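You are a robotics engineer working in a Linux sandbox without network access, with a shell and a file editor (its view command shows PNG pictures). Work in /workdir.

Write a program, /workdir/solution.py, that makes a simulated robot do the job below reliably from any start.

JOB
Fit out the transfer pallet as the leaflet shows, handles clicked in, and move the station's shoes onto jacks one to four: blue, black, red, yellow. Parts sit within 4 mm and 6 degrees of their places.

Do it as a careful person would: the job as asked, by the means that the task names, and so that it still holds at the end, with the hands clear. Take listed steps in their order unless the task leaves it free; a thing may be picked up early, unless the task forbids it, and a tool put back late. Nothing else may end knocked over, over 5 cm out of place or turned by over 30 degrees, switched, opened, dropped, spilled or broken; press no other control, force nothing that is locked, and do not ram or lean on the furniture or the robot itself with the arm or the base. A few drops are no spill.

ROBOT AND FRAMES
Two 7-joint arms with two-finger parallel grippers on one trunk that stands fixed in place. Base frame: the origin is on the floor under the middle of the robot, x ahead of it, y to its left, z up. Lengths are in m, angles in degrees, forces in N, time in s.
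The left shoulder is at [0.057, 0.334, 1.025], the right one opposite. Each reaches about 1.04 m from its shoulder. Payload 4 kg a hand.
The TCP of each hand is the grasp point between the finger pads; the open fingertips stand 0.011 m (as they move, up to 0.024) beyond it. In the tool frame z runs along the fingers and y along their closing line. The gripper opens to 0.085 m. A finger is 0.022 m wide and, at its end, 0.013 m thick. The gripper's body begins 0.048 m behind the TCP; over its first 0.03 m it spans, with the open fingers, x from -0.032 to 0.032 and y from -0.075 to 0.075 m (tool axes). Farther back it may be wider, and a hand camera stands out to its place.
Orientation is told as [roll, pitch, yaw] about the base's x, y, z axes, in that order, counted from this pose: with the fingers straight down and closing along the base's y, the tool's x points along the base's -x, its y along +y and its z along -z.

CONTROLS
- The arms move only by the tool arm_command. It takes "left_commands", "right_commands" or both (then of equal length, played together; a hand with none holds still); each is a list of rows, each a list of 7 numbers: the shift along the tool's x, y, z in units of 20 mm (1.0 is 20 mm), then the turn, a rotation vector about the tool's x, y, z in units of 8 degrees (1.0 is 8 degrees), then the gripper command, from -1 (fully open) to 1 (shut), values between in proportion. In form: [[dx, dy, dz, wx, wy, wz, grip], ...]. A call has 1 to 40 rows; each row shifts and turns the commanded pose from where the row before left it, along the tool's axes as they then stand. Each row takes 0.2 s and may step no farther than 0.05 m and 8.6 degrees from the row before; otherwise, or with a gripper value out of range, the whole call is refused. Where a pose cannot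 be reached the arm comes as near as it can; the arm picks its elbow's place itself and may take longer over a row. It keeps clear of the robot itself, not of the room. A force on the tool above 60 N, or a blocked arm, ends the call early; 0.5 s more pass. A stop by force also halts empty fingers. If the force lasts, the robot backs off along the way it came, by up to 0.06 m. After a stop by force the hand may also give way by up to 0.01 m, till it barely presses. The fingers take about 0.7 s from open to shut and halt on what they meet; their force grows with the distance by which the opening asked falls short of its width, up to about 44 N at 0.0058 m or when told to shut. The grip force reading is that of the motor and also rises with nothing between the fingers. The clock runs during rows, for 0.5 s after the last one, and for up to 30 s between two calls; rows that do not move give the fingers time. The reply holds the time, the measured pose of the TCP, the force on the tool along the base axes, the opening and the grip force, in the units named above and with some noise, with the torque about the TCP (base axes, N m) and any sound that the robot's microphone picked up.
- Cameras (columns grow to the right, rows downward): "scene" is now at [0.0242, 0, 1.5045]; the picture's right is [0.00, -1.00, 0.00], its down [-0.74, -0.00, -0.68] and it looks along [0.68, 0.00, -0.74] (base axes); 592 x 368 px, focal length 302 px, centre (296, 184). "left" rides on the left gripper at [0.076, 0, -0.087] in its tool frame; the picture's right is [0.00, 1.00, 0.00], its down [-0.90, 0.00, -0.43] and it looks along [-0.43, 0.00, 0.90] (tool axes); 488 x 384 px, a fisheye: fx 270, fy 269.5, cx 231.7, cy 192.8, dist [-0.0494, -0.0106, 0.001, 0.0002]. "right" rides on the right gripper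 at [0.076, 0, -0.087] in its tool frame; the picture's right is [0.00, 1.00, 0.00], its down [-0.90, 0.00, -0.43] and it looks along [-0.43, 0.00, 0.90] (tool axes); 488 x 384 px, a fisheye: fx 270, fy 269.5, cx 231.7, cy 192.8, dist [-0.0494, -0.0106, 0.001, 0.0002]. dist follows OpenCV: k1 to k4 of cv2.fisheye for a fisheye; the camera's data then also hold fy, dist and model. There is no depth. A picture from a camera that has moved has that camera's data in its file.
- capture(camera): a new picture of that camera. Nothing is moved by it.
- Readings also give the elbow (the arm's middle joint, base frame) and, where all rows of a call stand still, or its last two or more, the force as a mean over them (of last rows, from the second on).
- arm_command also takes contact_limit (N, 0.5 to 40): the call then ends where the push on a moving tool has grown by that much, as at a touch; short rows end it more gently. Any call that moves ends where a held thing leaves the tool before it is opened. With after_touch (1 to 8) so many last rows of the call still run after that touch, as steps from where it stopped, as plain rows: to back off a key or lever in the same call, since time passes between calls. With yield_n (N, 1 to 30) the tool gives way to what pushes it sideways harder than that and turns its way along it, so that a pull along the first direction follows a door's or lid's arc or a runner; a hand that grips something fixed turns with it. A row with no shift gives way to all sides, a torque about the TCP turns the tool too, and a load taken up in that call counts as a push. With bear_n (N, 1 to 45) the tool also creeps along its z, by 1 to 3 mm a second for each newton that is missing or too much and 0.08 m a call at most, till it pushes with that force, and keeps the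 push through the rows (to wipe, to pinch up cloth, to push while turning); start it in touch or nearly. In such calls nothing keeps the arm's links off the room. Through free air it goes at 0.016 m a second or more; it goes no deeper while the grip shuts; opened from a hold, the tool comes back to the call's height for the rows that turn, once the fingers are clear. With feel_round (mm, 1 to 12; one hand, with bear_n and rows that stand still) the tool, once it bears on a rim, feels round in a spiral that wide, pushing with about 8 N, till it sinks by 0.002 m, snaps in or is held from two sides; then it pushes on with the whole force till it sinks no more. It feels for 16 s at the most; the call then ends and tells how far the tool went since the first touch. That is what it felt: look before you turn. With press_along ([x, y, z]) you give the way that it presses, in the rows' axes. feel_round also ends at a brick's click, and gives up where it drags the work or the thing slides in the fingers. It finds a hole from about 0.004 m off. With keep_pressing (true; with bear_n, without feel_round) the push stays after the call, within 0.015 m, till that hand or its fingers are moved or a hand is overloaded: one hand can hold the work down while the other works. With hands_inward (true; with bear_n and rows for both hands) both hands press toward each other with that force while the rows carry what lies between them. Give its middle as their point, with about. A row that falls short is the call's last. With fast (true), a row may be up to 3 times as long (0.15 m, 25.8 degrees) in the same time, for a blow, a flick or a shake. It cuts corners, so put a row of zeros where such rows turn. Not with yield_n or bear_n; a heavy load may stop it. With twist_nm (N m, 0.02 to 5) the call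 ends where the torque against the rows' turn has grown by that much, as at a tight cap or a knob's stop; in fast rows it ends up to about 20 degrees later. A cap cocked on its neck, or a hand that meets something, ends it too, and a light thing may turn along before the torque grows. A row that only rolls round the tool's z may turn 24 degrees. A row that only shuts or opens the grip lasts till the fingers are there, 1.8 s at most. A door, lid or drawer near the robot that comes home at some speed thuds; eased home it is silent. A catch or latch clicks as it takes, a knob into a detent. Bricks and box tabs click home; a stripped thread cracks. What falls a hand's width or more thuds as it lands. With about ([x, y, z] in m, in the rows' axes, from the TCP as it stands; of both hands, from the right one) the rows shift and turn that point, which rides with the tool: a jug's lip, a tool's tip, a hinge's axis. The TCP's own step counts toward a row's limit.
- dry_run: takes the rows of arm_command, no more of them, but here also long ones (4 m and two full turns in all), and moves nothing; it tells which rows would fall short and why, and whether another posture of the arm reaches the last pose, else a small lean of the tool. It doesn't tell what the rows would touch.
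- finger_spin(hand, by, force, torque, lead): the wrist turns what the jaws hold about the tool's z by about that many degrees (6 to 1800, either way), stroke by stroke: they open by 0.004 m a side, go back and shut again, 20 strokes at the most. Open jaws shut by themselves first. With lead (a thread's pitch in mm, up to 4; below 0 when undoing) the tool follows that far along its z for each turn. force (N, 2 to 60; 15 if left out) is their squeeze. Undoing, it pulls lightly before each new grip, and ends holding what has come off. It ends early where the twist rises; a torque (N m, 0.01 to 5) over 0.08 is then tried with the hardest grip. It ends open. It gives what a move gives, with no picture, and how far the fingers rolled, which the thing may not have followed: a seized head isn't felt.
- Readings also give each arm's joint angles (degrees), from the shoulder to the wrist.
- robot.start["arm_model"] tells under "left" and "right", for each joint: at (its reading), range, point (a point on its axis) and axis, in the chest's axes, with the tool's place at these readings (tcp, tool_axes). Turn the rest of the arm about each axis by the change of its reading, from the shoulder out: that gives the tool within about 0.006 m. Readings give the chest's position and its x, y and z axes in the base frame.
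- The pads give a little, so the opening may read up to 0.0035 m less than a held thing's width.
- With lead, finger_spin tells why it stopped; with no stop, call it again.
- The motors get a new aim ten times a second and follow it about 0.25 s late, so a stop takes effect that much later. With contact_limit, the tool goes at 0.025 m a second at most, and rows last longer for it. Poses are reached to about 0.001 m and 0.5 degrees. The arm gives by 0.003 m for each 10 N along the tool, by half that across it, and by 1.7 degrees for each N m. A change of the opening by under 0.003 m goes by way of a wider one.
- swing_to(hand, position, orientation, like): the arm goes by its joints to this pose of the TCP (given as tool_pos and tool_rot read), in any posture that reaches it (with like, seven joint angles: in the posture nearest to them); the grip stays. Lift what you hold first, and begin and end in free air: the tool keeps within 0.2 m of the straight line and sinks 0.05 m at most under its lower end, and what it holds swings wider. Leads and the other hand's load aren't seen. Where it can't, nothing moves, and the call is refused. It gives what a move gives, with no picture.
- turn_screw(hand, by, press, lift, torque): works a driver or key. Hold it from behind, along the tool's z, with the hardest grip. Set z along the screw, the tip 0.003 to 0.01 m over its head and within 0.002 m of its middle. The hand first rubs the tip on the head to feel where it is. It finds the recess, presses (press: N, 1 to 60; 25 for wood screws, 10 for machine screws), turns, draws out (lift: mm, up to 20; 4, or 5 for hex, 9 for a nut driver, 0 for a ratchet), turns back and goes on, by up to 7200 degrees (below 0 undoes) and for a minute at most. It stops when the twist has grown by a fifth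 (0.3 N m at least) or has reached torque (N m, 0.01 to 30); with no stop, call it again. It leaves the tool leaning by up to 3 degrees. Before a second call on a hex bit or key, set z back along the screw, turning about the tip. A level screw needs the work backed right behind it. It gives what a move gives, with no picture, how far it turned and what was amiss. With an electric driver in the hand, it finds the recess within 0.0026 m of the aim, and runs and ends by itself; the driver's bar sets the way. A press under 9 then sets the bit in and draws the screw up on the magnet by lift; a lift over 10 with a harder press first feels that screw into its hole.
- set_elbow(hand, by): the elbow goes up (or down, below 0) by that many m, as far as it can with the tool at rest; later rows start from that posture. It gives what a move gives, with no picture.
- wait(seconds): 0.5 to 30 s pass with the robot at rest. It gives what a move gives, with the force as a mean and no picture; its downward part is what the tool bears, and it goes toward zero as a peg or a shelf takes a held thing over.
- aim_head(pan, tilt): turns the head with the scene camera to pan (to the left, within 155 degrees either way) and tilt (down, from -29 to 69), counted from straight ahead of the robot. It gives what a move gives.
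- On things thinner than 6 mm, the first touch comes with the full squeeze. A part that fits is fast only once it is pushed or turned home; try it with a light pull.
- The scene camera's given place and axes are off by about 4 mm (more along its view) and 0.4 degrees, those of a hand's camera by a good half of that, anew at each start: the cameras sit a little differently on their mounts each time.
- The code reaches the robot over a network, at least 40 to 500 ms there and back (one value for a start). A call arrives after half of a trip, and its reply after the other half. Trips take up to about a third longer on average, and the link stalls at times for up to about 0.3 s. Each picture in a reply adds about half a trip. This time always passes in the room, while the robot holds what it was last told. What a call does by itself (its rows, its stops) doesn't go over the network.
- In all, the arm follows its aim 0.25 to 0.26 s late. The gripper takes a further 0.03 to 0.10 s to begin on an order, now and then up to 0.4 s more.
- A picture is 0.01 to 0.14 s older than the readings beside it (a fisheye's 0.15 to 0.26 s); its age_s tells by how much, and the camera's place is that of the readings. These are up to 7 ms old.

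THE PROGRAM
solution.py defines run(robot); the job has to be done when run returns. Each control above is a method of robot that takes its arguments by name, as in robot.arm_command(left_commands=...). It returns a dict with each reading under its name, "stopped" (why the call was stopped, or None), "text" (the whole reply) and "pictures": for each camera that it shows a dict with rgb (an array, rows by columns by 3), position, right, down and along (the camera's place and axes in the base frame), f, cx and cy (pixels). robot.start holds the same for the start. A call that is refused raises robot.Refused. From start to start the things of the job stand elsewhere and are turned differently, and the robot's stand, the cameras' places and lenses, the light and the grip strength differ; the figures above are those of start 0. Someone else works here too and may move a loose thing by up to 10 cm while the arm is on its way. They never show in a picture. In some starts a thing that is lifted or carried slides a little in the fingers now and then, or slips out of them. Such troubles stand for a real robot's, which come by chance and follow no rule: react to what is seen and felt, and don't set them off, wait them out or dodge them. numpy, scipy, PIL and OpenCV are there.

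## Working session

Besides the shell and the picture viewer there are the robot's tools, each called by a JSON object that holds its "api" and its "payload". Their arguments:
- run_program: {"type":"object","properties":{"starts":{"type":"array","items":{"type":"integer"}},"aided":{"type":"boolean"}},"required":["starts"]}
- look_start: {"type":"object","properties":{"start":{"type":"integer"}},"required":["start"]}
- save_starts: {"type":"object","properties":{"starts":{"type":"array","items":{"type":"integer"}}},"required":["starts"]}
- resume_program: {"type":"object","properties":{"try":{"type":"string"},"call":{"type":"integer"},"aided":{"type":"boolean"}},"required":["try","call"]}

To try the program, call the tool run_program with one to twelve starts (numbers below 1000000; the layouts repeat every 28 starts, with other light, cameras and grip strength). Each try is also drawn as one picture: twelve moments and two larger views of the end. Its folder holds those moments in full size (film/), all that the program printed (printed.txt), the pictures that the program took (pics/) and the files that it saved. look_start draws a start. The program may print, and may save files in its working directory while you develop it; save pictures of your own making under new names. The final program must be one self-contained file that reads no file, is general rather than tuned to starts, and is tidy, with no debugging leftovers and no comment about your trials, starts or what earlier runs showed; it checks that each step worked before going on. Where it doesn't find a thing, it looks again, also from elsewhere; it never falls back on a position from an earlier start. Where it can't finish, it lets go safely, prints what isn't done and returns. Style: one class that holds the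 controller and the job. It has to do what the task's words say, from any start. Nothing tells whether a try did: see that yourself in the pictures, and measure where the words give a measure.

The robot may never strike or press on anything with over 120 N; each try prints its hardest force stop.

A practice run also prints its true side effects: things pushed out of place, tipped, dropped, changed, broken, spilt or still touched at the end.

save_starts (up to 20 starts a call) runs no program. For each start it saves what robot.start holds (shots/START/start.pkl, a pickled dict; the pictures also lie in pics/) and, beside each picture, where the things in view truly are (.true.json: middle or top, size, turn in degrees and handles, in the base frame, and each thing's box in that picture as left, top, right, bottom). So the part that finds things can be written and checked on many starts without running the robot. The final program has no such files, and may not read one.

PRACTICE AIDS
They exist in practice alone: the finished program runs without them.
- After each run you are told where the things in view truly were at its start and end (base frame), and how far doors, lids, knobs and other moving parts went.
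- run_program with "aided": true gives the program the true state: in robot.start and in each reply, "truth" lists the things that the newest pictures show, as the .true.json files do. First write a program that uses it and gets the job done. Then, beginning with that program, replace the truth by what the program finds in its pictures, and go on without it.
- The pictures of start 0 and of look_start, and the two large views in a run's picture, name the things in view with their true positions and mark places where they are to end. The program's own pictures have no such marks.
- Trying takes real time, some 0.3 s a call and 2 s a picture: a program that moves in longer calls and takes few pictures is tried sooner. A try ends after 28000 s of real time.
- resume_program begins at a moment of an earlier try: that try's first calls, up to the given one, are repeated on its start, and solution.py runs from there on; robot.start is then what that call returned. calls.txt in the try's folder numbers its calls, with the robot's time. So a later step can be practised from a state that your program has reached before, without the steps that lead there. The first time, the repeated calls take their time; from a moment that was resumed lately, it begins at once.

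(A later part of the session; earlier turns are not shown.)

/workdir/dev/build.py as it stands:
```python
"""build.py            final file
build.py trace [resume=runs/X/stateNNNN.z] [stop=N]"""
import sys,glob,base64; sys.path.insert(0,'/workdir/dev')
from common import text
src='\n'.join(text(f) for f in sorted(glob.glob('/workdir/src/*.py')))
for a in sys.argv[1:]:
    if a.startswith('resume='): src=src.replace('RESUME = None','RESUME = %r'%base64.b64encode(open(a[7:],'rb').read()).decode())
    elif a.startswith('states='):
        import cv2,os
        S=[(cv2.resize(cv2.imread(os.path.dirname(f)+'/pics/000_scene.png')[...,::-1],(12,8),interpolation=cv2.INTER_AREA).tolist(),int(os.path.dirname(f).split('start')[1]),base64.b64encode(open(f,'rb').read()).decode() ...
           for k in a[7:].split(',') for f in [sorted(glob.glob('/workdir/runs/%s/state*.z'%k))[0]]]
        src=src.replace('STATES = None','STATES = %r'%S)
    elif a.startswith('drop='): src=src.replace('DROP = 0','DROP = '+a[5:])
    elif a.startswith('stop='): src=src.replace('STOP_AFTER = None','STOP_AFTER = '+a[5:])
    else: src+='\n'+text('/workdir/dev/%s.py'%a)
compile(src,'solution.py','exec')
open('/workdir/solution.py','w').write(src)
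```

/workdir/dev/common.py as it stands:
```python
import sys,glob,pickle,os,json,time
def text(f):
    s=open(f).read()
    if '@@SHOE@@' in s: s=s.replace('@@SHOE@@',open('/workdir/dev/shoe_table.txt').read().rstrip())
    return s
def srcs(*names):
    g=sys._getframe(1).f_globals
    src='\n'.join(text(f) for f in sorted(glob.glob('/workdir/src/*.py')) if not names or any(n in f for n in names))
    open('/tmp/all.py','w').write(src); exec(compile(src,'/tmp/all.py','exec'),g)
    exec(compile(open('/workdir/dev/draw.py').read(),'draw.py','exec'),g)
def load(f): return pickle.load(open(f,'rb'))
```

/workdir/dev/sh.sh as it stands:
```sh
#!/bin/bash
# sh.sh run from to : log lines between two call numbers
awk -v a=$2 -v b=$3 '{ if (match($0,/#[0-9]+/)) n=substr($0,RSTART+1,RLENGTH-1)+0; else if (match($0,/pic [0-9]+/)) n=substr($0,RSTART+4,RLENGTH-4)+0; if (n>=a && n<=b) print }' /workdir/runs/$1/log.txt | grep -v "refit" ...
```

{"api": "resume_program", "payload": {"try": "025_start218", "call": 135, "aided": true}}

```text
start 218: the program ran to its end; ended at 591 s after 97 calls; force stops 0; side effects: pl post0 is still touched; picture: runs/026_start218/film.png
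truly, at the start (base frame, m): jack post middle [0.637, 0.323, 0.774], turned 109.0 degrees; toe rest middle [0.546, -0.079, 0.788], turned 33.0 degrees; jack post middle [0.548, 0.112, 0.774], turned 111.0 degrees; toe rest middle [0.516, -0.182, 0.788], turned 79.0 degrees; jack post middle [0.555, 0.329, 0.774], turned -74.0 degrees; toe rest middle [0.515, -0.015, 0.788], turned -79.0 degrees; jack post middle [0.593, -0.01, 0.778], turned -90.0 degrees; toe rest middle [0.533, 0.035, 0.788], turned -23.0 degrees; small lasted shoe middle [0.759, 0.364, 0.765], turned 15.0 degrees; small lasted shoe middle [0.759, 0.131, 0.828], turned 180.0 degrees; small lasted shoe middle [0.759, 0.043, 0.828], turned 180.0 degrees; small lasted shoe middle [0.759, -0.045, 0.828], turned 180.0 degrees; pallet handle middle [0.593, -0.355, 0.774], turned 0.0 degrees; pallet handle middle [0.593, -0.48, 0.774], turned 0.0 degrees; transfer pallet middle [0.76, -0.345, 0.752], turned -90.0 degrees
truly, at the end (base frame, m): jack post middle [0.621, 0.3, 0.803], turned -46.0 degrees; toe rest middle [0.546, -0.079, 0.788], turned 33.0 degrees; jack post middle [0.548, 0.112, 0.774], turned 111.0 degrees; toe rest middle [0.516, -0.182, 0.788], turned 79.0 degrees; toe rest middle [0.515, -0.015, 0.788], turned -79.0 degrees; jack post middle [0.818, -0.477, 0.784], turned 90.0 degrees; toe rest middle [0.533, 0.035, 0.788], turned -23.0 degrees; small lasted shoe middle [0.759, 0.364, 0.765], turned 15.0 degrees; small lasted shoe middle [0.759, 0.131, 0.828], turned 180.0 degrees; small lasted shoe middle [0.759, 0.043, 0.828], turned 180.0 degrees; small lasted shoe middle [0.759, -0.045, 0.828], turned 180.0 degrees; pallet handle middle [0.76, -0.542, 0.781], turned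 90.0 degrees; scrap tray middle [0.645, 0.8, 0.755], turned -90.0 degrees
Setback: the post has left the right hand
```

```bash
cd /workdir; dev/sh.sh 026_start218 130 240 200 | head -70
```

```text
#136 t330 fetch post [592 -10 742][180 0 0] cost 2.0 right at [3 0 37] z [0.3 0 -1] y [0 -1 0] w 35 o 60 tilt 15 az 180 str 1.4
track post pic 140 m0.85 l0.98 c1.0 base [1.1 0.3 2][0 0 0] T[0.3 0.3 0] y-90 t0
#141 right hand out of reach, approached as far as the arm can: row 1 (row 1: joint 4, 6 at its end (1 is at the shoulder); short by 0.018 m and 1.0 degrees)
#141 right n2 STOP [622.1 -11.8 910.9] F[-0.5 0 0.6] w59.4 
follow post pic 144 m0.80 l0.92 c0.9 base [0 -0.3 0.4][0 0 0] T[0.3 0 0.3] y-90 t0
follow post pic 148 m0.73 l0.83 c1.0 base [-0.1 1.6 -1.7][0 0 0.4] T[0.2 1.6 -1.3] y-90 t0
#148 attach -> grip force 37.9 width 35.6 bar 0.55 
#149 stopped in row 7 (right hand): the held thing left the tool; the commanded pose is now the measured one
#150 t385 lose post [594 -9 774][-180 0 0]
SETBACK the post has left the right hand
#150 t385 search post
#165 search -> | [591 -10 742][179 0 0] (39s)
#165 t410 fetch post [591 -10 742][179 0 0] cost 2.0 right at [3 0 37] z [0.3 0 -1] y [0 -1 0] w 35 o 60 tilt 15 az 179 str 1.4
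track post pic 169 m0.86 l0.98 c1.0 base [1 0.1 2.4][0 0 0.4] T[0.4 0.5 0.3] y-90 t0
follow post pic 173 m0.76 l0.89 c0.9 base [0.3 -0.1 0.2][0 0 -0.1] T[0.7 0.4 0.6] y-90 t0
follow post pic 177 m0.72 l0.82 c0.9 base [-0.5 0.8 -1][0 0 0.2] T[0.2 0.2 -0.4] y-90 t0
#177 attach -> grip force 37.4 width 35.6 bar 0.55 
follow post pic 180 m0.75 l0.84 c1.0 pads [-0.2 0 0.1][0 -0.5 0] 
#180 sight_load -> [1.1 0.5 1.8][0.2 -0.1 -0.1] T[0.7 0.2 0.5] y-90 t0 
#180 t466 deliver post
#180 t466 set_down cost 0.6 pallet [818 -478 749][0 0 0] tilt 15 az -1 str 0.3
follow post pic 183 m0.67 l0.77 c0.9 pads [0.7 -0.1 -0.5][0 0.7 -0.2] 
#183 sight_load -> [1.1 0.5 1.8][0.2 -0.1 -0.1] T[-0.5 -0.7 0.3] y90 t0 
#184 right n28 STOP [811.6 -476 824.7] F[0.5 -0.8 -1] w35.6 3
#185 the right tool went since the first touch: [0.0007, -0.0009, -0.0126] / stopped in row 1 (right hand): it sank and bears again, or is held from two sides; the commanded pose is now the measured o
#185 right n1 STOP [813.8 -476.4 811.9] F[1 0 -0.1] w35.6 
#185 insert -> True [1.9 0 1.1][-0.3 -0.1 -0.2] (7s)
#189 t492 fetch post [637 324 740][-161 0 0] cost 4.7 left at [5 0 30] z [0.3 0 -1] y [0 1 0] w 35 o 60 tilt 15 az -161 str 0.0
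track post pic 194 m0.84 l0.95 c0.9 base [0.8 0.2 0.8][0 0 -0.1] T[0.7 0.9 0.4] y109 t0
follow post pic 198 m0.85 l0.94 c0.9 base [-0.5 -1.3 0.2][0 0 0.1] T[0.2 -0.4 0.6] y109 t0
follow post pic 202 m0.82 l0.92 c0.9 base [1.1 1.3 0.1][0 0 0.1] T[1.3 1 0.7] y109 t0
#202 attach -> grip force 37.7 width 35.1 bar 0.55 
follow post pic 205 m0.82 l0.90 c0.9 pads [0 0 -0.1][0 -0.2 0] 
#205 sight_load -> [0.4 -0.1 -1.1][-0.2 0.2 -0.3] T[0.9 0.7 0.3] y109 t0 
#205 t530 deliver post
#205 t530 set_down cost 4.7 None [620 300 740][45 0 0] tilt 15 az 44 str 0.5
follow post pic 208 m0.84 l0.93 c0.9 pads [-0.1 0 -0.1][0 0.1 0.1] 
#208 sight_load -> [0.4 -0.1 -1.1][-0.2 0.2 -0.3] T[-0.5 -1.6 1.1] y-45 t1 
#209 left n20 STOP [619.5 299 791.3] F[-0.5 -0.7 1] w35.1 3
#209 insert -> True [0.4 -0.7 -0.2][-0.2 -0.2 -0.2] 
#213 t551 fetch post [620 300 740][45 0 0] cost 0.9 right at [9 0 31] z [0.5 0 -0.9] y [0 -1 0] w 35 o 60 tilt 30 az 45 str 0.3
#214 t558 unwind right [14.2, 33.6, 78.8, 95.3, -47.6, 64.3, 43.7]
#216 unwind -> [-44.5, 18.6, -13.4, 93.1, 4.2, 48.8, 0.1] (3s)
track post pic 220 m0.88 l0.97 c1.0 base [1 -0.4 0.8][0 0 -0.1] T[0 -0.4 0.4] y-45 t0
follow post pic 224 m0.76 l0.84 c1.0 base [0.1 -0.2 0][0 0 -0.3] T[0.1 -0.5 0.4] y-45 t0
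follow post pic 228 m0.70 l0.77 c1.0 base [0.1 -1.4 -0.8][0 0 -0.4] T[0.2 -1.9 -0.4] y-46 t0
#228 attach -> grip force 37.2 width 35.5 bar 0.55 
follow post pic 231 m0.71 l0.77 c1.0 pads [0 0 0][0 0 0] 
#231 sight_load -> [-0.4 0.5 0.7][-0.2 0 0.3] T[0.8 -1.1 0.6] y-46 t0 
VERDICT han 394/0/0! han 1/0/0 pos 264/0/0! pos 176/0/0! pos 88/0/0! pos 0/0/0 res 189/11/0! res 221/11/0! res 278/11/0! res 349/11/0! blu 167/0/0! bla 254/0/0! red 342/0/0! yel 430/0/0!
END calls 232 t 590 real 204 cpu 84
```

```bash
cd /workdir; python3 dev/build.py trace resume=runs/025_start218/state0740.z stop=765
```

```text
(no output)
```

{"api": "resume_program", "payload": {"try": "025_start218", "call": 740, "aided": true}}

```text
start 218: the program ran to its end; ended at 2155 s after 41 calls; force stops 0; side effects: pl post2 is still touched; picture: runs/027_start218/film.png
truly, at the start (base frame, m): jack post middle [0.637, 0.323, 0.774], turned 109.0 degrees; toe rest middle [0.546, -0.079, 0.788], turned 33.0 degrees; jack post middle [0.548, 0.112, 0.774], turned 111.0 degrees; toe rest middle [0.516, -0.182, 0.788], turned 79.0 degrees; jack post middle [0.555, 0.329, 0.774], turned -74.0 degrees; toe rest middle [0.515, -0.015, 0.788], turned -79.0 degrees; jack post middle [0.593, -0.01, 0.778], turned -90.0 degrees; toe rest middle [0.533, 0.035, 0.788], turned -23.0 degrees; small lasted shoe middle [0.759, 0.364, 0.765], turned 15.0 degrees; small lasted shoe middle [0.759, 0.131, 0.828], turned 180.0 degrees; small lasted shoe middle [0.759, 0.043, 0.828], turned 180.0 degrees; small lasted shoe middle [0.759, -0.045, 0.828], turned 180.0 degrees; pallet handle middle [0.593, -0.355, 0.774], turned 0.0 degrees; pallet handle middle [0.593, -0.48, 0.774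], turned 0.0 degrees; transfer pallet middle [0.76, -0.345, 0.752], turned -90.0 degrees
truly, at the end (base frame, m): jack post middle [0.806, -0.299, 0.797], turned -91.0 degrees; toe rest middle [0.702, -0.301, 0.798], turned 89.0 degrees; jack post middle [0.54, 0.095, 0.763], turned 141.0 degrees; toe rest middle [0.702, -0.365, 0.812], turned -91.0 degrees; jack post middle [0.828, -0.209, 0.818], turned -90.0 degrees; jack post middle [0.593, -0.01, 0.778], turned -90.0 degrees; toe rest middle [0.551, 0.025, 0.76], turned 179.0 degrees; small lasted shoe middle [0.759, 0.364, 0.765], turned 15.0 degrees; small lasted shoe middle [0.759, 0.131, 0.828], turned 180.0 degrees; small lasted shoe middle [0.759, 0.043, 0.828], turned 180.0 degrees; small lasted shoe middle [0.759, -0.044, 0.828], turned 178.0 degrees; pallet handle middle [0.76, -0.148, 0.781], turned 90.0 degrees; pallet handle middle [0.76, -0.542, 0.781], turned 90.0 degrees; transfer pallet middle [0.76, -0.345, 0.752], turned -90.0 degrees; leaflet middle [1.03, -0.244, 0.873], turned -108.0 degrees; scrap tray middle [0.645, 0.8, 0.755], turned -90.0 degrees
Setback: something near the yellow has moved
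```

```bash
cd /workdir; dev/sh.sh 027_start218 730 840 200 | head -70
```

```text
#741 t2020 fetch yellow [817 44 783][-2 1 -1] cost 3.7 left at [-25 -1 56] z [0.5 0 -0.9] y [0.1 -1 0] w 43 o 68 tilt 29 az -1 str 0.1
#742 right hand out of reach, approached as far as the arm can: row 15 (row 15: joint 4, 6 at its end (1 is at the shoulder); short by 0.028 m and 2.0 degrees)
#742 right n17 STOP [683.4 -336.4 1186] F[-0.4 -0.4 0.5] w84.8 
#742 t2054 unwind right [17.8, 53.2, 51.3, 4.7, -10.0, 117.3, 10.9]
#744 unwind -> [24.7, 46.0, 45.0, 24.4, 0.9, 106.4, 10.8] 
#749 FLOOR rest
#749 t2068 lose black [848 -57 839][4 -17 -110]
SETBACK something near the yellow has moved
#750 t2071 search black
#765 t2102 lose blue [818 -213 799][0 0 0]
#765 t2102 lose rest [702 -213 750][-180 0 0]
#765 search -> | [818 -48 784][-2 0 0] (73s)
#765 t2102 fetch post [820 -220 753][-178 -9 7] cost 2.5 right at [-5 0 38] z [-0.5 0 -0.9] y [0 1 0] w 35 o 60 tilt 22 az -15 str 0.0
track post pic 769 m0.80 l0.98 c1.0 base [-1.8 4.2 1.2][0.8 0.3 -2.5] T[-0.5 -0.4 -2.3] y-90 t13
follow post pic 773 m0.74 l0.86 c1.0 base [0.1 -0.3 1.1][1.1 0.1 -0.4] T[-0.5 -0.7 -1.2] y-90 t13
follow post pic 777 m0.62 l0.69 c1.0 base [0.4 0.2 0.9][0.8 0.2 0.2] T[0 -0.5 -0.3] y-90 t13
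#777 attach -> grip force 37.1 width 35.9 bar 0.49 
follow post pic 780 m0.64 l0.70 c1.0 pads [-0.1 0 0.1][0 0 0] 
#780 sight_load -> [-1.1 0.4 0.4][0.6 -0.4 0.2] T[0 -0.2 -0.5] y-90 t13 
VERDICT han 1/0/0 han 1/0/0 pos 36/0/13! pos 18/1/6! pos 92/1/6! pos 179/1/6! res 88/1/0! res 0/1/0 res 28/1/0! res 113/1/0! blu 168/2/0! bla 255/2/0! red 343/2/0! yel 431/2/0!
END calls 781 t 2154 real 146 cpu 89
```

```bash
cd /workdir; diff -r dev/src_025 src | head -170; ls runs | tail -3; rm -rf runs/027_start218/pics runs/026_start218/pics
```

```text
diff -r dev/src_025/35_find.py src/35_find.py
15a16,20
> def under(heights, points):
>     """How far the deepest of each set of points lies under a map of heights."""
>     return (heights[plan_cells(points)] - points[..., 2]).max(axis=-1).clip(0)
> 
> 
diff -r dev/src_025/50_job.py src/50_job.py
116c116,117
<         return next((part for part in self.parts if part.name == name and not part.hand and sits(part, self.on_pallet(place))
---
>         return next((part for part in self.parts if part.name == name and not part.hand
>                      and sits(part, self.on_pallet(place), 0.003 if name in SHOE_ORDER else 0.004)
diff -r dev/src_025/55_job.py src/55_job.py
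50a51
>         """Notices when a part has left the fingers, or has slid so far that they hold it by a thinner place."""
54a56,59
>             self.pause()
>             if self.width(hand) > 0.003:
>                 part.width, part.unsure = self.width(hand) + 0.001, True
>                 raise RuntimeError(f'the {part.name} has slid far in the fingers')
66,67c71,72
<     def relief(self, hand):
<         """How high a hand and its load have to pass over each cell of the plan."""
---
>     def relief(self, hand, *others):
>         """How high a hand and its load have to pass over each cell of the plan, to clear all things and the other hands."""
70,71c75
<             other = OTHER[hand]
<             points = np.r_[self.obstacles(self.load(hand)), carry(self.aim[other], hand_shape(85).skin)]
---
>             points = np.concatenate([self.obstacles(self.load(hand)), *(carry(self.aim[other], hand_shape(85).skin) for other in others)])
84,85c88
<         points = carry(tools, self.body(hand))
<         return (self.relief(hand)[plan_cells(points)] - points[..., 2]).max(axis=-1).clip(0)
---
>         return under(self.relief(hand, OTHER[hand]), carry(tools, self.body(hand)))
99a103,105
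>             if self.reply['stopped']:
>                 self.glide(hand, shifted(self.aim[hand], 0.03 * UP), contact_limit=10)
>                 raise RuntimeError(f'the {hand} arm has met something')
240c246
<             if not close or part.hand or resemblance(close, part.shape, part.frame)[1] < 0.4 or any(map(self.is_placed, shoes)):
---
>             if not close or part.hand or part.clicked or resemblance(close, part.shape, part.frame)[1] < 0.4 or any(map(self.is_placed, shoes)):
365,366c371
<         self.send(hand, through(self.aim[hand], *(within_reach(hand, tool) for tool in self.way_up(part)), stride=0.005))
<         part.clicked, part.presses = False, 0
---
>         self.lift(part)
368a374,387
>     def lift(self, part):
>         """Lifts a part out of where it rests. Where it catches it is rocked a little, and in the end left there."""
>         hand, start, force = part.hand, self.aim[part.hand], 40 if part.clicked else 15
>         part.clicked, part.presses = False, 0
>         for _ in range(8):
>             self.send(hand, through(self.aim[hand], *(within_reach(hand, tool) for tool in self.way_up(part)), stride=0.005), contact_limit=force)
>             if not self.reply['stopped']:
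>                 return
>             self.glide(hand, nudged(start, self.chance.normal(size=6) * leeway(0, 0, 0, 2, 2, 2), part.last), stride=0.005)
>         self.glide(hand, start)
>         part.shunned.append((hand, part.grip, 4))
>         self.let_go(part)
>         raise RuntimeError(f'the {part.name} is stuck')
> 
440c459
<         return (leeway(2.5, 1.5, 4, 2, 9, 2) if part.kind == 'shoe' else leeway(2.5, 0.5, 4, 0.5, 5, 0.7)), pads @ pose(rotation=turn('y', down))
---
>         return leeway(2.5, 0.5, 4, 0.6, 9 if part.kind == 'shoe' else 5, 0.8), pads @ pose(rotation=turn('y', down))
460c479
<         errors = np.hypot(errors, leeway(1, 1, 1, 1, 1, 1))
---
>         errors = np.hypot(errors, leeway(1, 1.5, 1, 2, 1, 2))
490a510,513
>         def skins(frame):
>             taken = frame @ plan.taking.frame
>             return np.concatenate([carry(tool, self.body(taker)) for tool in (taken, backed(taken, 2 * APPROACH))])
> 
493,494c516
<         given, taken = plan.target @ inverse(part.hold), plan.target @ plan.taking.frame
<         points = np.r_[carry(given, self.body(giver)), carry(taken, self.body(taker))]
---
>         given, taken, relief = plan.target @ inverse(part.hold), plan.target @ plan.taking.frame, self.relief(giver)
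496c518
<         shifts[:, 2] = (self.relief(giver)[plan_cells(points + shifts[:, None])] - points[:, 2]).max(axis=1).clip(0)
---
>         shifts[:, 2] = under(relief, np.r_[carry(given, self.body(giver)), skins(plan.target)] + shifts[:, None])
502c524
<         if not alike(before @ plan.taking.frame, part.hold @ plan.taking.frame, 0.008, 8):
---
>         if not alike(before @ plan.taking.frame, part.hold @ plan.taking.frame, 0.008, 8) or under(relief, skins(part.frame)) > 0.02:
543c565,569
<         self.review([self.look(hand)])
---
>         view = self.look(hand)
>         if part.kind == 'shoe' and target.depth:
>             seen = track(self.render([view], part), part.shape, seat, *self.doubt(part, False))
>             part.frame = seen.frame if seen.match > PLAIN else seat
>         self.review([view])
608a635
>         prices += 8 * ramp(spots[:, 0], FARTHEST - 0.06, FARTHEST + 0.1)
620c647,651
<         part.last, part.hand = part.frame, None
---
>         self.let_go(part)
> 
>     def let_go(self, part):
>         """Opens the hand where a part bears on something; how it then lies has to be looked for."""
>         hand, part.hand = part.hand, None
025_start221
026_start218
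027_start218
```

```bash
cd /workdir; python3 dev/build.py trace stop=1500
```

```text
(no output)
```

{"api": "run_program", "payload": {"starts": [222,223,224,225,226,227,228,229,230,231], "aided": true}}

```text
start 222: the program ran to its end; ended at 1442 s after 625 calls; force stops 0; side effects: none; picture: runs/028_start222/film.png
truly, at the start (base frame, m): jack post middle [0.629, 0.342, 0.774], turned 122.0 degrees; toe rest middle [0.519, -0.082, 0.788], turned -62.0 degrees; jack post middle [0.548, 0.271, 0.774], turned 87.0 degrees; toe rest middle [0.528, -0.334, 0.788], turned -120.0 degrees; jack post middle [0.593, 0.06, 0.778], turned -90.0 degrees; toe rest middle [0.646, -0.451, 0.788], turned -88.0 degrees; jack post middle [0.593, -0.01, 0.778], turned -90.0 degrees; toe rest middle [0.545, -0.204, 0.788], turned 115.0 degrees; small lasted shoe middle [0.745, 0.284, 0.774], turned -146.0 degrees; small lasted shoe middle [0.759, 0.131, 0.828], turned 180.0 degrees; small lasted shoe middle [0.759, 0.043, 0.828], turned 180.0 degrees; small lasted shoe middle [0.759, -0.045, 0.828], turned 180.0 degrees; pallet handle middle [0.593, -0.355, 0.774], turned 0.0 degrees; pallet handle middle [0.593, -0.48, 0.774], turned 0.0 degrees; transfer pallet middle [0.76, -0.345, 0.752], turned -90.0 degrees
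truly, at the end (base frame, m): toe rest middle [0.701, -0.213, 0.798], turned 90.0 degrees; jack post middle [0.818, -0.301, 0.784], turned 90.0 degrees; toe rest middle [0.702, -0.389, 0.798], turned 90.0 degrees; jack post middle [0.818, -0.389, 0.784], turned -91.0 degrees; toe rest middle [0.702, -0.477, 0.798], turned -90.0 degrees; jack post middle [0.818, -0.477, 0.784], turned -90.0 degrees; toe rest middle [0.701, -0.301, 0.798], turned -90.0 degrees; small lasted shoe middle [0.759, -0.386, 0.841], turned 179.0 degrees; small lasted shoe middle [0.758, -0.212, 0.841], turned -180.0 degrees; small lasted shoe middle [0.759, -0.476, 0.841], turned -180.0 degrees; small lasted shoe middle [0.759, -0.298, 0.841], turned 179.0 degrees; pallet handle middle [0.76, -0.148, 0.781], turned 90.0 degrees; pallet handle middle [0.76, -0.542, 0.781], turned -90.0 degrees; scrap tray middle [0.645, 0.8, 0.755], turned -90.0 degrees
Setback: the rest has slid in the fingers
Setback: the blue has slid in the fingers
Setback: the red has left the right hand
Setback: the red has left the left hand
The pallet is fitted out.

start 223: the program ran to its end; ended at 997 s after 508 calls; force stops 0; side effects: none; picture: runs/028_start223/film.png
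truly, at the start (base frame, m): jack post middle [0.575, 0.459, 0.774], turned 119.0 degrees; toe rest middle [0.529, 0.259, 0.788], turned 64.0 degrees; jack post middle [0.593, 0.33, 0.778], turned -90.0 degrees; toe rest middle [0.541, 0.002, 0.788], turned 150.0 degrees; jack post middle [0.593, 0.26, 0.778], turned -90.0 degrees; toe rest middle [0.639, -0.112, 0.788], turned 122.0 degrees; jack post middle [0.548, 0.136, 0.774], turned 60.0 degrees; toe rest middle [0.556, -0.165, 0.788], turned -20.0 degrees; small lasted shoe middle [0.712, 0.546, 0.765], turned -1.0 degrees; small lasted shoe middle [0.759, 0.331, 0.828], turned 180.0 degrees; small lasted shoe middle [0.759, 0.243, 0.828], turned 180.0 degrees; small lasted shoe middle [0.759, 0.155, 0.828], turned 180.0 degrees; pallet handle middle [0.593, -0.155, 0.774], turned 0.0 degrees; pallet handle middle [0.593, -0.28, 0.774], turned 0.0 degrees
truly, at the end (base frame, m): jack post middle [0.818, -0.013, 0.784], turned -90.0 degrees; toe rest middle [0.701, -0.013, 0.798], turned 90.0 degrees; toe rest middle [0.702, -0.101, 0.798], turned 90.0 degrees; toe rest middle [0.702, -0.19, 0.798], turned -90.0 degrees; jack post middle [0.818, -0.277, 0.784], turned 90.0 degrees; toe rest middle [0.702, -0.276, 0.798], turned 90.0 degrees; small lasted shoe middle [0.759, -0.187, 0.841], turned 180.0 degrees; small lasted shoe middle [0.759, -0.011, 0.841], turned 180.0 degrees; small lasted shoe middle [0.759, -0.273, 0.841], turned 178.0 degrees; small lasted shoe middle [0.759, -0.097, 0.841], turned 178.0 degrees; pallet handle middle [0.76, 0.052, 0.781], turned -91.0 degrees; pallet handle middle [0.76, -0.342, 0.781], turned -90.0 degrees
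The pallet is fitted out.

start 224: the program ran to its end; ended at 1119 s after 570 calls; force stops 0; side effects: none; picture: runs/028_start224/film.png
truly, at the start (base frame, m): jack post middle [0.593, 0.455, 0.774], turned 14.0 degrees; toe rest middle [0.525, -0.123, 0.788], turned 36.0 degrees; jack post middle [0.593, 0.28, 0.778], turned -90.0 degrees; toe rest middle [0.554, 0.344, 0.788], turned 145.0 degrees; jack post middle [0.593, 0.21, 0.778], turned -90.0 degrees; toe rest middle [0.544, -0.376, 0.788], turned -138.0 degrees; jack post middle [0.593, 0.14, 0.778], turned -90.0 degrees; toe rest middle [0.527, 0.104, 0.788], turned 41.0 degrees; small lasted shoe middle [0.811, 0.449, 0.763], turned -136.0 degrees; small lasted shoe middle [0.759, 0.281, 0.828], turned 180.0 degrees; small lasted shoe middle [0.759, 0.193, 0.828], turned 180.0 degrees; small lasted shoe middle [0.759, 0.105, 0.828], turned 180.0 degrees; pallet handle middle [0.593, -0.205, 0.774], turned 0.0 degrees; pallet handle middle [0.593, -0.33, 0.774], turned 0.0 degrees; transfer pallet middle [0.76, -0.195, 0.752], turned -90.0 degrees
truly, at the end (base frame, m): jack post middle [0.818, -0.063, 0.784], turned 90.0 degrees; toe rest middle [0.702, -0.238, 0.798], turned 90.0 degrees; toe rest middle [0.702, -0.064, 0.798], turned 91.0 degrees; jack post middle [0.818, -0.239, 0.784], turned -90.0 degrees; toe rest middle [0.702, -0.326, 0.798], turned -90.0 degrees; jack post middle [0.818, -0.327, 0.784], turned -90.0 degrees; toe rest middle [0.702, -0.151, 0.798], turned 91.0 degrees; small lasted shoe middle [0.759, -0.237, 0.841], turned 180.0 degrees; small lasted shoe middle [0.76, -0.06, 0.841], turned 180.0 degrees; small lasted shoe middle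 [0.758, -0.325, 0.841], turned -179.0 degrees; small lasted shoe middle [0.759, -0.151, 0.841], turned -179.0 degrees; pallet handle middle [0.76, 0.002, 0.781], turned -90.0 degrees; pallet handle middle [0.76, -0.392, 0.781], turned 90.0 degrees; scrap tray middle [0.645, 0.95, 0.755], turned -90.0 degrees
Setback: the rest has slid in the fingers
Setback: the rest has slid in the fingers
Setback: the rest has slid in the fingers
The pallet is fitted out.

start 225: the program ran to its end; ended at 1740 s after 757 calls; force stops 0; side effects: none; picture: runs/028_start225/film.png
truly, at the start (base frame, m): jack post middle [0.545, 0.23, 0.774], turned -175.0 degrees; toe rest middle [0.551, -0.088, 0.788], turned 168.0 degrees; jack post middle [0.67, 0.437, 0.774], turned -92.0 degrees; toe rest middle [0.539, -0.216, 0.788], turned -82.0 degrees; jack post middle [0.551, 0.411, 0.774], turned -124.0 degrees; toe rest middle [0.546, -0.385, 0.788], turned -113.0 degrees; jack post middle [0.593, 0.09, 0.778], turned -90.0 degrees; toe rest middle [0.555, -0.051, 0.788], turned -172.0 degrees; small lasted shoe middle [0.763, 0.381, 0.774], turned -104.0 degrees; small lasted shoe middle [0.759, 0.231, 0.828], turned 180.0 degrees; small lasted shoe middle [0.759, 0.143, 0.828], turned 180.0 degrees; small lasted shoe middle [0.759, 0.055, 0.828], turned 180.0 degrees; pallet handle middle [0.593, -0.255, 0.774], turned 0.0 degrees; pallet handle middle [0.593, -0.38, 0.774], turned 0.0 degrees; transfer pallet middle [0.76, -0.245, 0.752], turned -90.0 degrees
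truly, at the end (base frame, m): jack post middle [0.818, -0.289, 0.784], turned 90.0 degrees; toe rest middle [0.702, -0.201, 0.798], turned -90.0 degrees; jack post middle [0.818, -0.113, 0.784], turned -90.0 degrees; toe rest middle [0.702, -0.289, 0.798], turned -90.0 degrees; toe rest middle [0.702, -0.377, 0.798], turned 90.0 degrees; jack post middle [0.818, -0.377, 0.784], turned -90.0 degrees; toe rest middle [0.701, -0.112, 0.798], turned 90.0 degrees; small lasted shoe middle [0.759, -0.287, 0.841], turned 179.0 degrees; small lasted shoe middle [0.759, -0.111, 0.841], turned -180.0 degrees; small lasted shoe middle [0.759, -0.375, 0.841], turned 179.0 degrees; small lasted shoe middle [0.759, -0.2, 0.841], turned -179.0 degrees; pallet handle middle [0.76, -0.048, 0.781], turned -90.0 degrees; pallet handle middle [0.76, -0.442, 0.781], turned 90.0 degrees; scrap tray middle [0.645, 0.9, 0.755], turned -90.0 degrees
Setback: the blue has left the left hand
Setback: the yellow has slid in the fingers
Setback: the blue has shifted
The pallet is fitted out.

start 226: the program ran to its end; ended at 1213 s after 617 calls; force stops 0; side effects: none; picture: runs/028_start226/film.png
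truly, at the start (base frame, m): jack post middle [0.658, 0.333, 0.774], turned 153.0 degrees; toe rest middle [0.633, -0.122, 0.788], turned -29.0 degrees; jack post middle [0.569, 0.284, 0.774], turned 162.0 degrees; toe rest middle [0.523, -0.345, 0.788], turned -69.0 degrees; jack post middle [0.55, 0.117, 0.774], turned -141.0 degrees; toe rest middle [0.633, -0.288, 0.788], turned 166.0 degrees; jack post middle [0.552, -0.102, 0.774], turned 162.0 degrees; toe rest middle [0.548, -0.392, 0.788], turned 60.0 degrees; small lasted shoe middle [0.749, 0.283, 0.771], turned -64.0 degrees; small lasted shoe middle [0.759, 0.131, 0.828], turned 180.0 degrees; small lasted shoe middle [0.759, 0.043, 0.828], turned 180.0 degrees; small lasted shoe middle [0.759, -0.045, 0.828], turned 180.0 degrees; pallet handle middle [0.593, -0.355, 0.774], turned 0.0 degrees; pallet handle middle [0.593, -0.48, 0.774], turned 0.0 degrees
truly, at the end (base frame, m): jack post middle [0.818, -0.213, 0.784], turned -91.0 degrees; toe rest middle [0.702, -0.212, 0.798], turned 90.0 degrees; jack post middle [0.818, -0.301, 0.784], turned 90.0 degrees; toe rest middle [0.702, -0.388, 0.798], turned -90.0 degrees; jack post middle [0.818, -0.389, 0.784], turned 90.0 degrees; toe rest middle [0.702, -0.3, 0.798], turned -90.0 degrees; jack post middle [0.818, -0.477, 0.784], turned 90.0 degrees; toe rest middle [0.702, -0.477, 0.798], turned -90.0 degrees; small lasted shoe middle [0.759, -0.386, 0.841], turned 180.0 degrees; small lasted shoe middle [0.76, -0.212, 0.841], turned 180.0 degrees; small lasted shoe middle [0.76, -0.475, 0.841], turned 180.0 degrees; small lasted shoe middle [0.759, -0.299, 0.841], turned 179.0 degrees; pallet handle middle [0.76, -0.148, 0.781], turned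 90.0 degrees; pallet handle middle [0.76, -0.542, 0.781], turned 90.0 degrees; scrap tray middle [0.645, 0.8, 0.755], turned -90.0 degrees
The pallet is fitted out.

start 227: the program ran to its end; ended at 956 s after 484 calls; force stops 0; side effects: none; picture: runs/028_start227/film.png
truly, at the start (base frame, m): jack post middle [0.593, 0.3, 0.778], turned -90.0 degrees; toe rest middle [0.638, -0.16, 0.788], turned -39.0 degrees; jack post middle [0.593, 0.23, 0.778], turned -90.0 degrees; toe rest middle [0.531, 0.183, 0.788], turned -65.0 degrees; jack post middle [0.61, 0.429, 0.774], turned -175.0 degrees; toe rest middle [0.549, -0.337, 0.788], turned 16.0 degrees; jack post middle [0.593, 0.09, 0.778], turned -90.0 degrees; toe rest middle [0.527, 0.03, 0.788], turned -15.0 degrees; small lasted shoe middle [0.825, 0.425, 0.772], turned 20.0 degrees; small lasted shoe middle [0.759, 0.231, 0.828], turned 180.0 degrees; small lasted shoe middle [0.759, 0.143, 0.828], turned 180.0 degrees; small lasted shoe middle [0.759, 0.055, 0.828], turned 180.0 degrees; pallet handle middle [0.593, -0.255, 0.774], turned 0.0 degrees; pallet handle middle [0.593, -0.38, 0.774], turned 0.0 degrees; transfer pallet middle [0.76, -0.245, 0.752], turned -90.0 degrees
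truly, at the end (base frame, m): toe rest middle [0.702, -0.289, 0.798], turned 89.0 degrees; jack post middle [0.818, -0.289, 0.784], turned -91.0 degrees; toe rest middle [0.702, -0.113, 0.798], turned -91.0 degrees; jack post middle [0.818, -0.113, 0.784], turned -90.0 degrees; toe rest middle [0.702, -0.377, 0.798], turned -91.0 degrees; jack post middle [0.818, -0.377, 0.784], turned -90.0 degrees; toe rest middle [0.701, -0.201, 0.798], turned 90.0 degrees; small lasted shoe middle [0.759, -0.287, 0.841], turned 180.0 degrees; small lasted shoe middle [0.758, -0.11, 0.841], turned 179.0 degrees; small lasted shoe middle [0.759, -0.374, 0.841], turned 179.0 degrees; small lasted shoe middle [0.759, -0.198, 0.841], turned 179.0 degrees; pallet handle middle [0.76, -0.048, 0.781], turned -90.0 degrees; pallet handle middle [0.76, -0.442, 0.781], turned -90.0 degrees; scrap tray middle [0.645, 0.9, 0.755], turned -90.0 degrees
The pallet is fitted out.

start 228: the program ran to its end; ended at 952 s after 493 calls; force stops 0; side effects: none; picture: runs/028_start228/film.png
truly, at the start (base frame, m): jack post middle [0.593, 0.35, 0.778], turned -90.0 degrees; toe rest middle [0.629, 0.012, 0.788], turned 104.0 degrees; jack post middle [0.593, 0.28, 0.778], turned -90.0 degrees; toe rest middle [0.532, -0.066, 0.788], turned -97.0 degrees; jack post middle [0.593, 0.21, 0.778], turned -90.0 degrees; toe rest middle [0.535, -0.36, 0.788], turned 168.0 degrees; jack post middle [0.586, 0.418, 0.774], turned -126.0 degrees; toe rest middle [0.556, -0.116, 0.788], turned 108.0 degrees; small lasted shoe middle [0.84, 0.507, 0.763], turned 164.0 degrees; small lasted shoe middle [0.759, 0.281, 0.828], turned 180.0 degrees; small lasted shoe middle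 [0.759, 0.193, 0.828], turned 180.0 degrees; small lasted shoe middle [0.759, 0.105, 0.828], turned 180.0 degrees; pallet handle middle [0.593, -0.205, 0.774], turned 0.0 degrees; pallet handle middle [0.593, -0.33, 0.774], turned 0.0 degrees
truly, at the end (base frame, m): toe rest middle [0.702, -0.063, 0.798], turned 89.0 degrees; jack post middle [0.818, -0.239, 0.784], turned -89.0 degrees; toe rest middle [0.703, -0.151, 0.798], turned -91.0 degrees; jack post middle [0.818, -0.327, 0.784], turned -90.0 degrees; toe rest middle [0.702, -0.327, 0.798], turned -87.0 degrees; jack post middle [0.818, -0.063, 0.784], turned -90.0 degrees; toe rest middle [0.703, -0.239, 0.798], turned -90.0 degrees; small lasted shoe middle [0.76, -0.238, 0.841], turned -179.0 degrees; small lasted shoe middle [0.759, -0.061, 0.841], turned 180.0 degrees; small lasted shoe middle [0.759, -0.323, 0.841], turned 179.0 degrees; small lasted shoe middle [0.76, -0.149, 0.841], turned 180.0 degrees; pallet handle middle [0.76, 0.002, 0.781], turned -90.0 degrees; pallet handle middle [0.76, -0.392, 0.781], turned 90.0 degrees
The pallet is fitted out.

start 229: the program ran to its end; ended at 1982 s after 892 calls; force stops 0; side effects: none; picture: runs/028_start229/film.png
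truly, at the start (base frame, m): jack post middle [0.593, 0.25, 0.778], turned -90.0 degrees; toe rest middle [0.551, -0.058, 0.788], turned 169.0 degrees; jack post middle [0.593, 0.18, 0.778], turned -90.0 degrees; toe rest middle [0.554, -0.491, 0.788], turned 27.0 degrees; jack post middle [0.593, 0.11, 0.778], turned -90.0 degrees; toe rest middle [0.526, -0.006, 0.788], turned 60.0 degrees; jack post middle [0.626, 0.329, 0.774], turned -165.0 degrees; toe rest middle [0.524, -0.316, 0.788], turned 92.0 degrees; small lasted shoe middle [0.786, 0.393, 0.769], turned 43.0 degrees; small lasted shoe middle [0.759, 0.181, 0.828], turned 180.0 degrees; small lasted shoe middle [0.759, 0.093, 0.828], turned 180.0 degrees; small lasted shoe middle [0.759, 0.005, 0.828], turned 180.0 degrees; pallet handle middle [0.593, -0.305, 0.774], turned 0.0 degrees; pallet handle middle [0.593, -0.43, 0.774], turned 0.0 degrees; transfer pallet middle [0.76, -0.295, 0.752], turned -90.0 degrees
truly, at the end (base frame, m): jack post middle [0.818, -0.251, 0.784], turned -90.0 degrees; toe rest middle [0.703, -0.251, 0.798], turned -90.0 degrees; jack post middle [0.818, -0.339, 0.784], turned -90.0 degrees; toe rest middle [0.702, -0.426, 0.798], turned -90.0 degrees; jack post middle [0.818, -0.426, 0.784], turned -90.0 degrees; toe rest middle [0.703, -0.163, 0.798], turned 90.0 degrees; jack post middle [0.818, -0.163, 0.784], turned -90.0 degrees; toe rest middle [0.702, -0.339, 0.798], turned 90.0 degrees; small lasted shoe middle [0.759, -0.335, 0.841], turned 178.0 degrees; small lasted shoe middle [0.759, -0.161, 0.841], turned 180.0 degrees; small lasted shoe middle [0.759, -0.424, 0.841], turned 180.0 degrees; small lasted shoe middle [0.759, -0.248, 0.841], turned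 180.0 degrees; pallet handle middle [0.76, -0.098, 0.781], turned 90.0 degrees; pallet handle middle [0.76, -0.492, 0.781], turned 90.0 degrees; scrap tray middle [0.645, 0.85, 0.755], turned -90.0 degrees
Setback: something near the post has moved
Setback: the post has left the right hand
Setback: the right arm has met something
Setback: the blue has left the right hand
Setback: the blue has slid in the fingers
Setback: the red has left the left hand
The pallet is fitted out.

start 230: the program ran to its end; ended at 1534 s after 745 calls; force stops 0; side effects: none; picture: runs/028_start230/film.png
truly, at the start (base frame, m): jack post middle [0.543, 0.313, 0.774], turned -155.0 degrees; toe rest middle [0.541, -0.193, 0.788], turned -168.0 degrees; jack post middle [0.593, 0.23, 0.778], turned -90.0 degrees; toe rest middle [0.542, -0.053, 0.788], turned 74.0 degrees; jack post middle [0.639, 0.396, 0.774], turned 26.0 degrees; toe rest middle [0.537, -0.296, 0.788], turned -160.0 degrees; jack post middle [0.543, 0.077, 0.774], turned -1.0 degrees; toe rest middle [0.64, -0.335, 0.788], turned 94.0 degrees; small lasted shoe middle [0.769, 0.392, 0.772], turned -167.0 degrees; small lasted shoe middle [0.759, 0.231, 0.828], turned 180.0 degrees; small lasted shoe middle [0.759, 0.143, 0.828], turned 180.0 degrees; small lasted shoe middle [0.759, 0.055, 0.828], turned 180.0 degrees; pallet handle middle [0.593, -0.255, 0.774], turned 0.0 degrees; pallet handle middle [0.593, -0.38, 0.774], turned 0.0 degrees; transfer pallet middle [0.76, -0.245, 0.752], turned -90.0 degrees
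truly, at the end (base frame, m): toe rest middle [0.702, -0.201, 0.798], turned -89.0 degrees; jack post middle [0.818, -0.289, 0.784], turned -90.0 degrees; toe rest middle [0.702, -0.113, 0.798], turned -89.0 degrees; jack post middle [0.818, -0.113, 0.784], turned 90.0 degrees; toe rest middle [0.703, -0.289, 0.798], turned -90.0 degrees; jack post middle [0.818, -0.377, 0.784], turned -90.0 degrees; toe rest middle [0.702, -0.377, 0.798], turned -90.0 degrees; small lasted shoe middle [0.759, -0.286, 0.841], turned 179.0 degrees; small lasted shoe middle [0.76, -0.111, 0.84], turned 180.0 degrees; small lasted shoe middle [0.759, -0.374, 0.841], turned 179.0 degrees; small lasted shoe middle [0.759, -0.2, 0.841], turned -180.0 degrees; pallet handle middle [0.76, -0.048, 0.781], turned 90.0 degrees; pallet handle middle [0.76, -0.442, 0.781], turned -90.0 degrees; scrap tray middle [0.645, 0.9, 0.755], turned -90.0 degrees
Setback: the black has left the left hand
Setback: the red has left the left hand
Setback: the red has left the left hand
Setback: the red has slid in the fingers
The pallet is fitted out.

start 231: the program ran to its end; ended at 1259 s after 534 calls; force stops 0; side effects: none; picture: runs/028_start231/film.png
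truly, at the start (base frame, m): jack post middle [0.593, 0.3, 0.778], turned -90.0 degrees; toe rest middle [0.644, 0.227, 0.788], turned 96.0 degrees; jack post middle [0.695, 0.436, 0.774], turned 103.0 degrees; toe rest middle [0.526, 0.042, 0.788], turned 158.0 degrees; jack post middle [0.593, 0.16, 0.778], turned -90.0 degrees; toe rest middle [0.527, 0.115, 0.788], turned 149.0 degrees; jack post middle [0.593, 0.09, 0.778], turned -90.0 degrees; toe rest middle [0.52, -0.239, 0.788], turned 129.0 degrees; small lasted shoe middle [0.839, 0.429, 0.765], turned -51.0 degrees; small lasted shoe middle [0.759, 0.231, 0.828], turned 180.0 degrees; small lasted shoe middle [0.759, 0.143, 0.828], turned 180.0 degrees; small lasted shoe middle [0.759, 0.055, 0.828], turned 180.0 degrees; pallet handle middle [0.593, -0.255, 0.774], turned 0.0 degrees; pallet handle middle [0.593, -0.38, 0.774], turned 0.0 degrees; transfer pallet middle [0.76, -0.245, 0.752], turned -90.0 degrees
truly, at the end (base frame, m): toe rest middle [0.703, -0.113, 0.798], turned 90.0 degrees; jack post middle [0.818, -0.113, 0.784], turned -90.0 degrees; toe rest middle [0.702, -0.288, 0.798], turned -90.0 degrees; jack post middle [0.818, -0.289, 0.784], turned -91.0 degrees; toe rest middle [0.702, -0.201, 0.798], turned -90.0 degrees; jack post middle [0.818, -0.377, 0.784], turned -91.0 degrees; toe rest middle [0.702, -0.377, 0.798], turned 90.0 degrees; small lasted shoe middle [0.759, -0.284, 0.841], turned 177.0 degrees; small lasted shoe middle [0.759, -0.111, 0.841], turned 180.0 degrees; small lasted shoe middle [0.759, -0.373, 0.841], turned 179.0 degrees; small lasted shoe middle [0.759, -0.198, 0.841], turned 180.0 degrees; pallet handle middle [0.76, -0.048, 0.781], turned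 -90.0 degrees; pallet handle middle [0.76, -0.442, 0.781], turned 90.0 degrees; scrap tray middle [0.645, 0.9, 0.755], turned -90.0 degrees
The pallet is fitted out.
```

```bash
cd /workdir; for r in runs/028*; do echo $r $(grep -h "VERDICT" $r/log.txt | sed 's/pos 88[^ ]*/pos hid/g'); tail -1 $r/log.txt; done; grep -n "leant\|blocked\|passed its limit\|stuck\|let_go" runs/028*/log.txt | cut -c1-260; grep -h -i "hardest\|force" runs/028*/printed.txt | head
```

```text
runs/028_start222 VERDICT han 1/0/0 han 1/0/0 pos hid pos 0/0/0 pos 0/1/0 pos 0/0/0 res 1/0/0 res 1/0/0 res 0/0/0 res 0/0/0 blu 2/0/0 bla 1/1/0 red 1/1/0 yel 1/0/0
END calls 625 t 1442 real 1951 cpu 319
runs/028_start223 VERDICT han 1/1/0 han 1/0/0 pos 0/0/0 pos 0/0/0 pos hid pos 0/0/0 res 1/0/0 res 0/0/0 res 1/0/0 res 1/0/1 blu 1/0/0 bla 2/2/0 red 1/0/0 yel 2/2/0
END calls 508 t 997 real 1413 cpu 181
runs/028_start224 VERDICT han 1/0/0 han 1/0/0 pos 0/0/0 pos 0/0/0 pos 0/0/0 pos 0/0/0 res 1/1/0 res 0/1/0 res 1/0/0 res 1/0/1 blu 1/0/0 bla 2/1/0 red 1/0/0 yel 2/1/0
END calls 570 t 1118 real 1775 cpu 298
runs/028_start225 VERDICT han 1/0/0 han 1/0/0 pos 0/0/0 pos hid pos 0/0/0 pos 0/0/0 res 1/0/0 res 0/0/0 res 0/0/0 res 0/0/1 blu 1/0/0 bla 1/1/0 red 1/1/0 yel 1/1/0
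END calls 757 t 1739 real 2106 cpu 389
runs/028_start226 VERDICT han 1/0/0 han 1/0/0 pos 0/1/0 pos 0/0/0 pos 0/0/0 pos 0/0/0 res 1/0/0 res 1/0/0 res 1/0/0 res 0/0/0 blu 1/0/0 bla 1/1/0 red 1/0/0 yel 1/0/0
END calls 617 t 1213 real 1674 cpu 248
runs/028_start227 VERDICT han 1/0/0 han 1/0/0 pos 0/0/0 pos 1/0/0 pos 0/1/0 pos 0/0/0 res 0/1/0 res 1/0/0 res 0/1/0 res 0/1/0 blu 2/1/0 bla 1/1/0 red 1/0/0 yel 1/1/0
END calls 484 t 956 real 1549 cpu 232
runs/028_start228 VERDICT han 1/0/0 han 1/0/0 pos 0/0/0 pos 0/0/0 pos 0/1/0 pos 0/0/0 res 0/1/0 res 1/1/1 res 1/0/1 res 0/3/0 blu 1/0/0 bla 1/0/0 red 1/1/0 yel 2/1/0
END calls 493 t 952 real 1564 cpu 254
runs/028_start229 VERDICT han 1/0/0 han 1/0/0 pos 0/0/0 pos 0/0/0 pos 0/0/0 pos 1/0/0 res 1/0/0 res 1/0/1 res 0/0/0 res 1/0/0 blu 1/0/0 bla 1/0/0 red 2/2/0 yel 1/0/0
END calls 892 t 1982 real 2675 cpu 723
runs/028_start230 VERDICT han 1/0/0 han 1/0/0 pos 0/0/0 pos 0/1/0 pos 0/0/0 pos 0/0/0 res 0/1/0 res 0/1/0 res 1/0/0 res 0/0/0 blu 2/0/0 bla 1/0/0 red 1/1/0 yel 1/1/0
END calls 745 t 1534 real 2108 cpu 379
runs/028_start231 VERDICT han 1/0/0 han 1/0/0 pos 0/0/0 pos hid pos 0/1/0 pos 0/1/0 res 1/0/1 res 0/0/0 res 1/0/0 res 0/0/0 blu 1/0/0 bla 1/0/0 red 3/3/0 yel 2/1/0
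END calls 534 t 1258 real 1602 cpu 212
```

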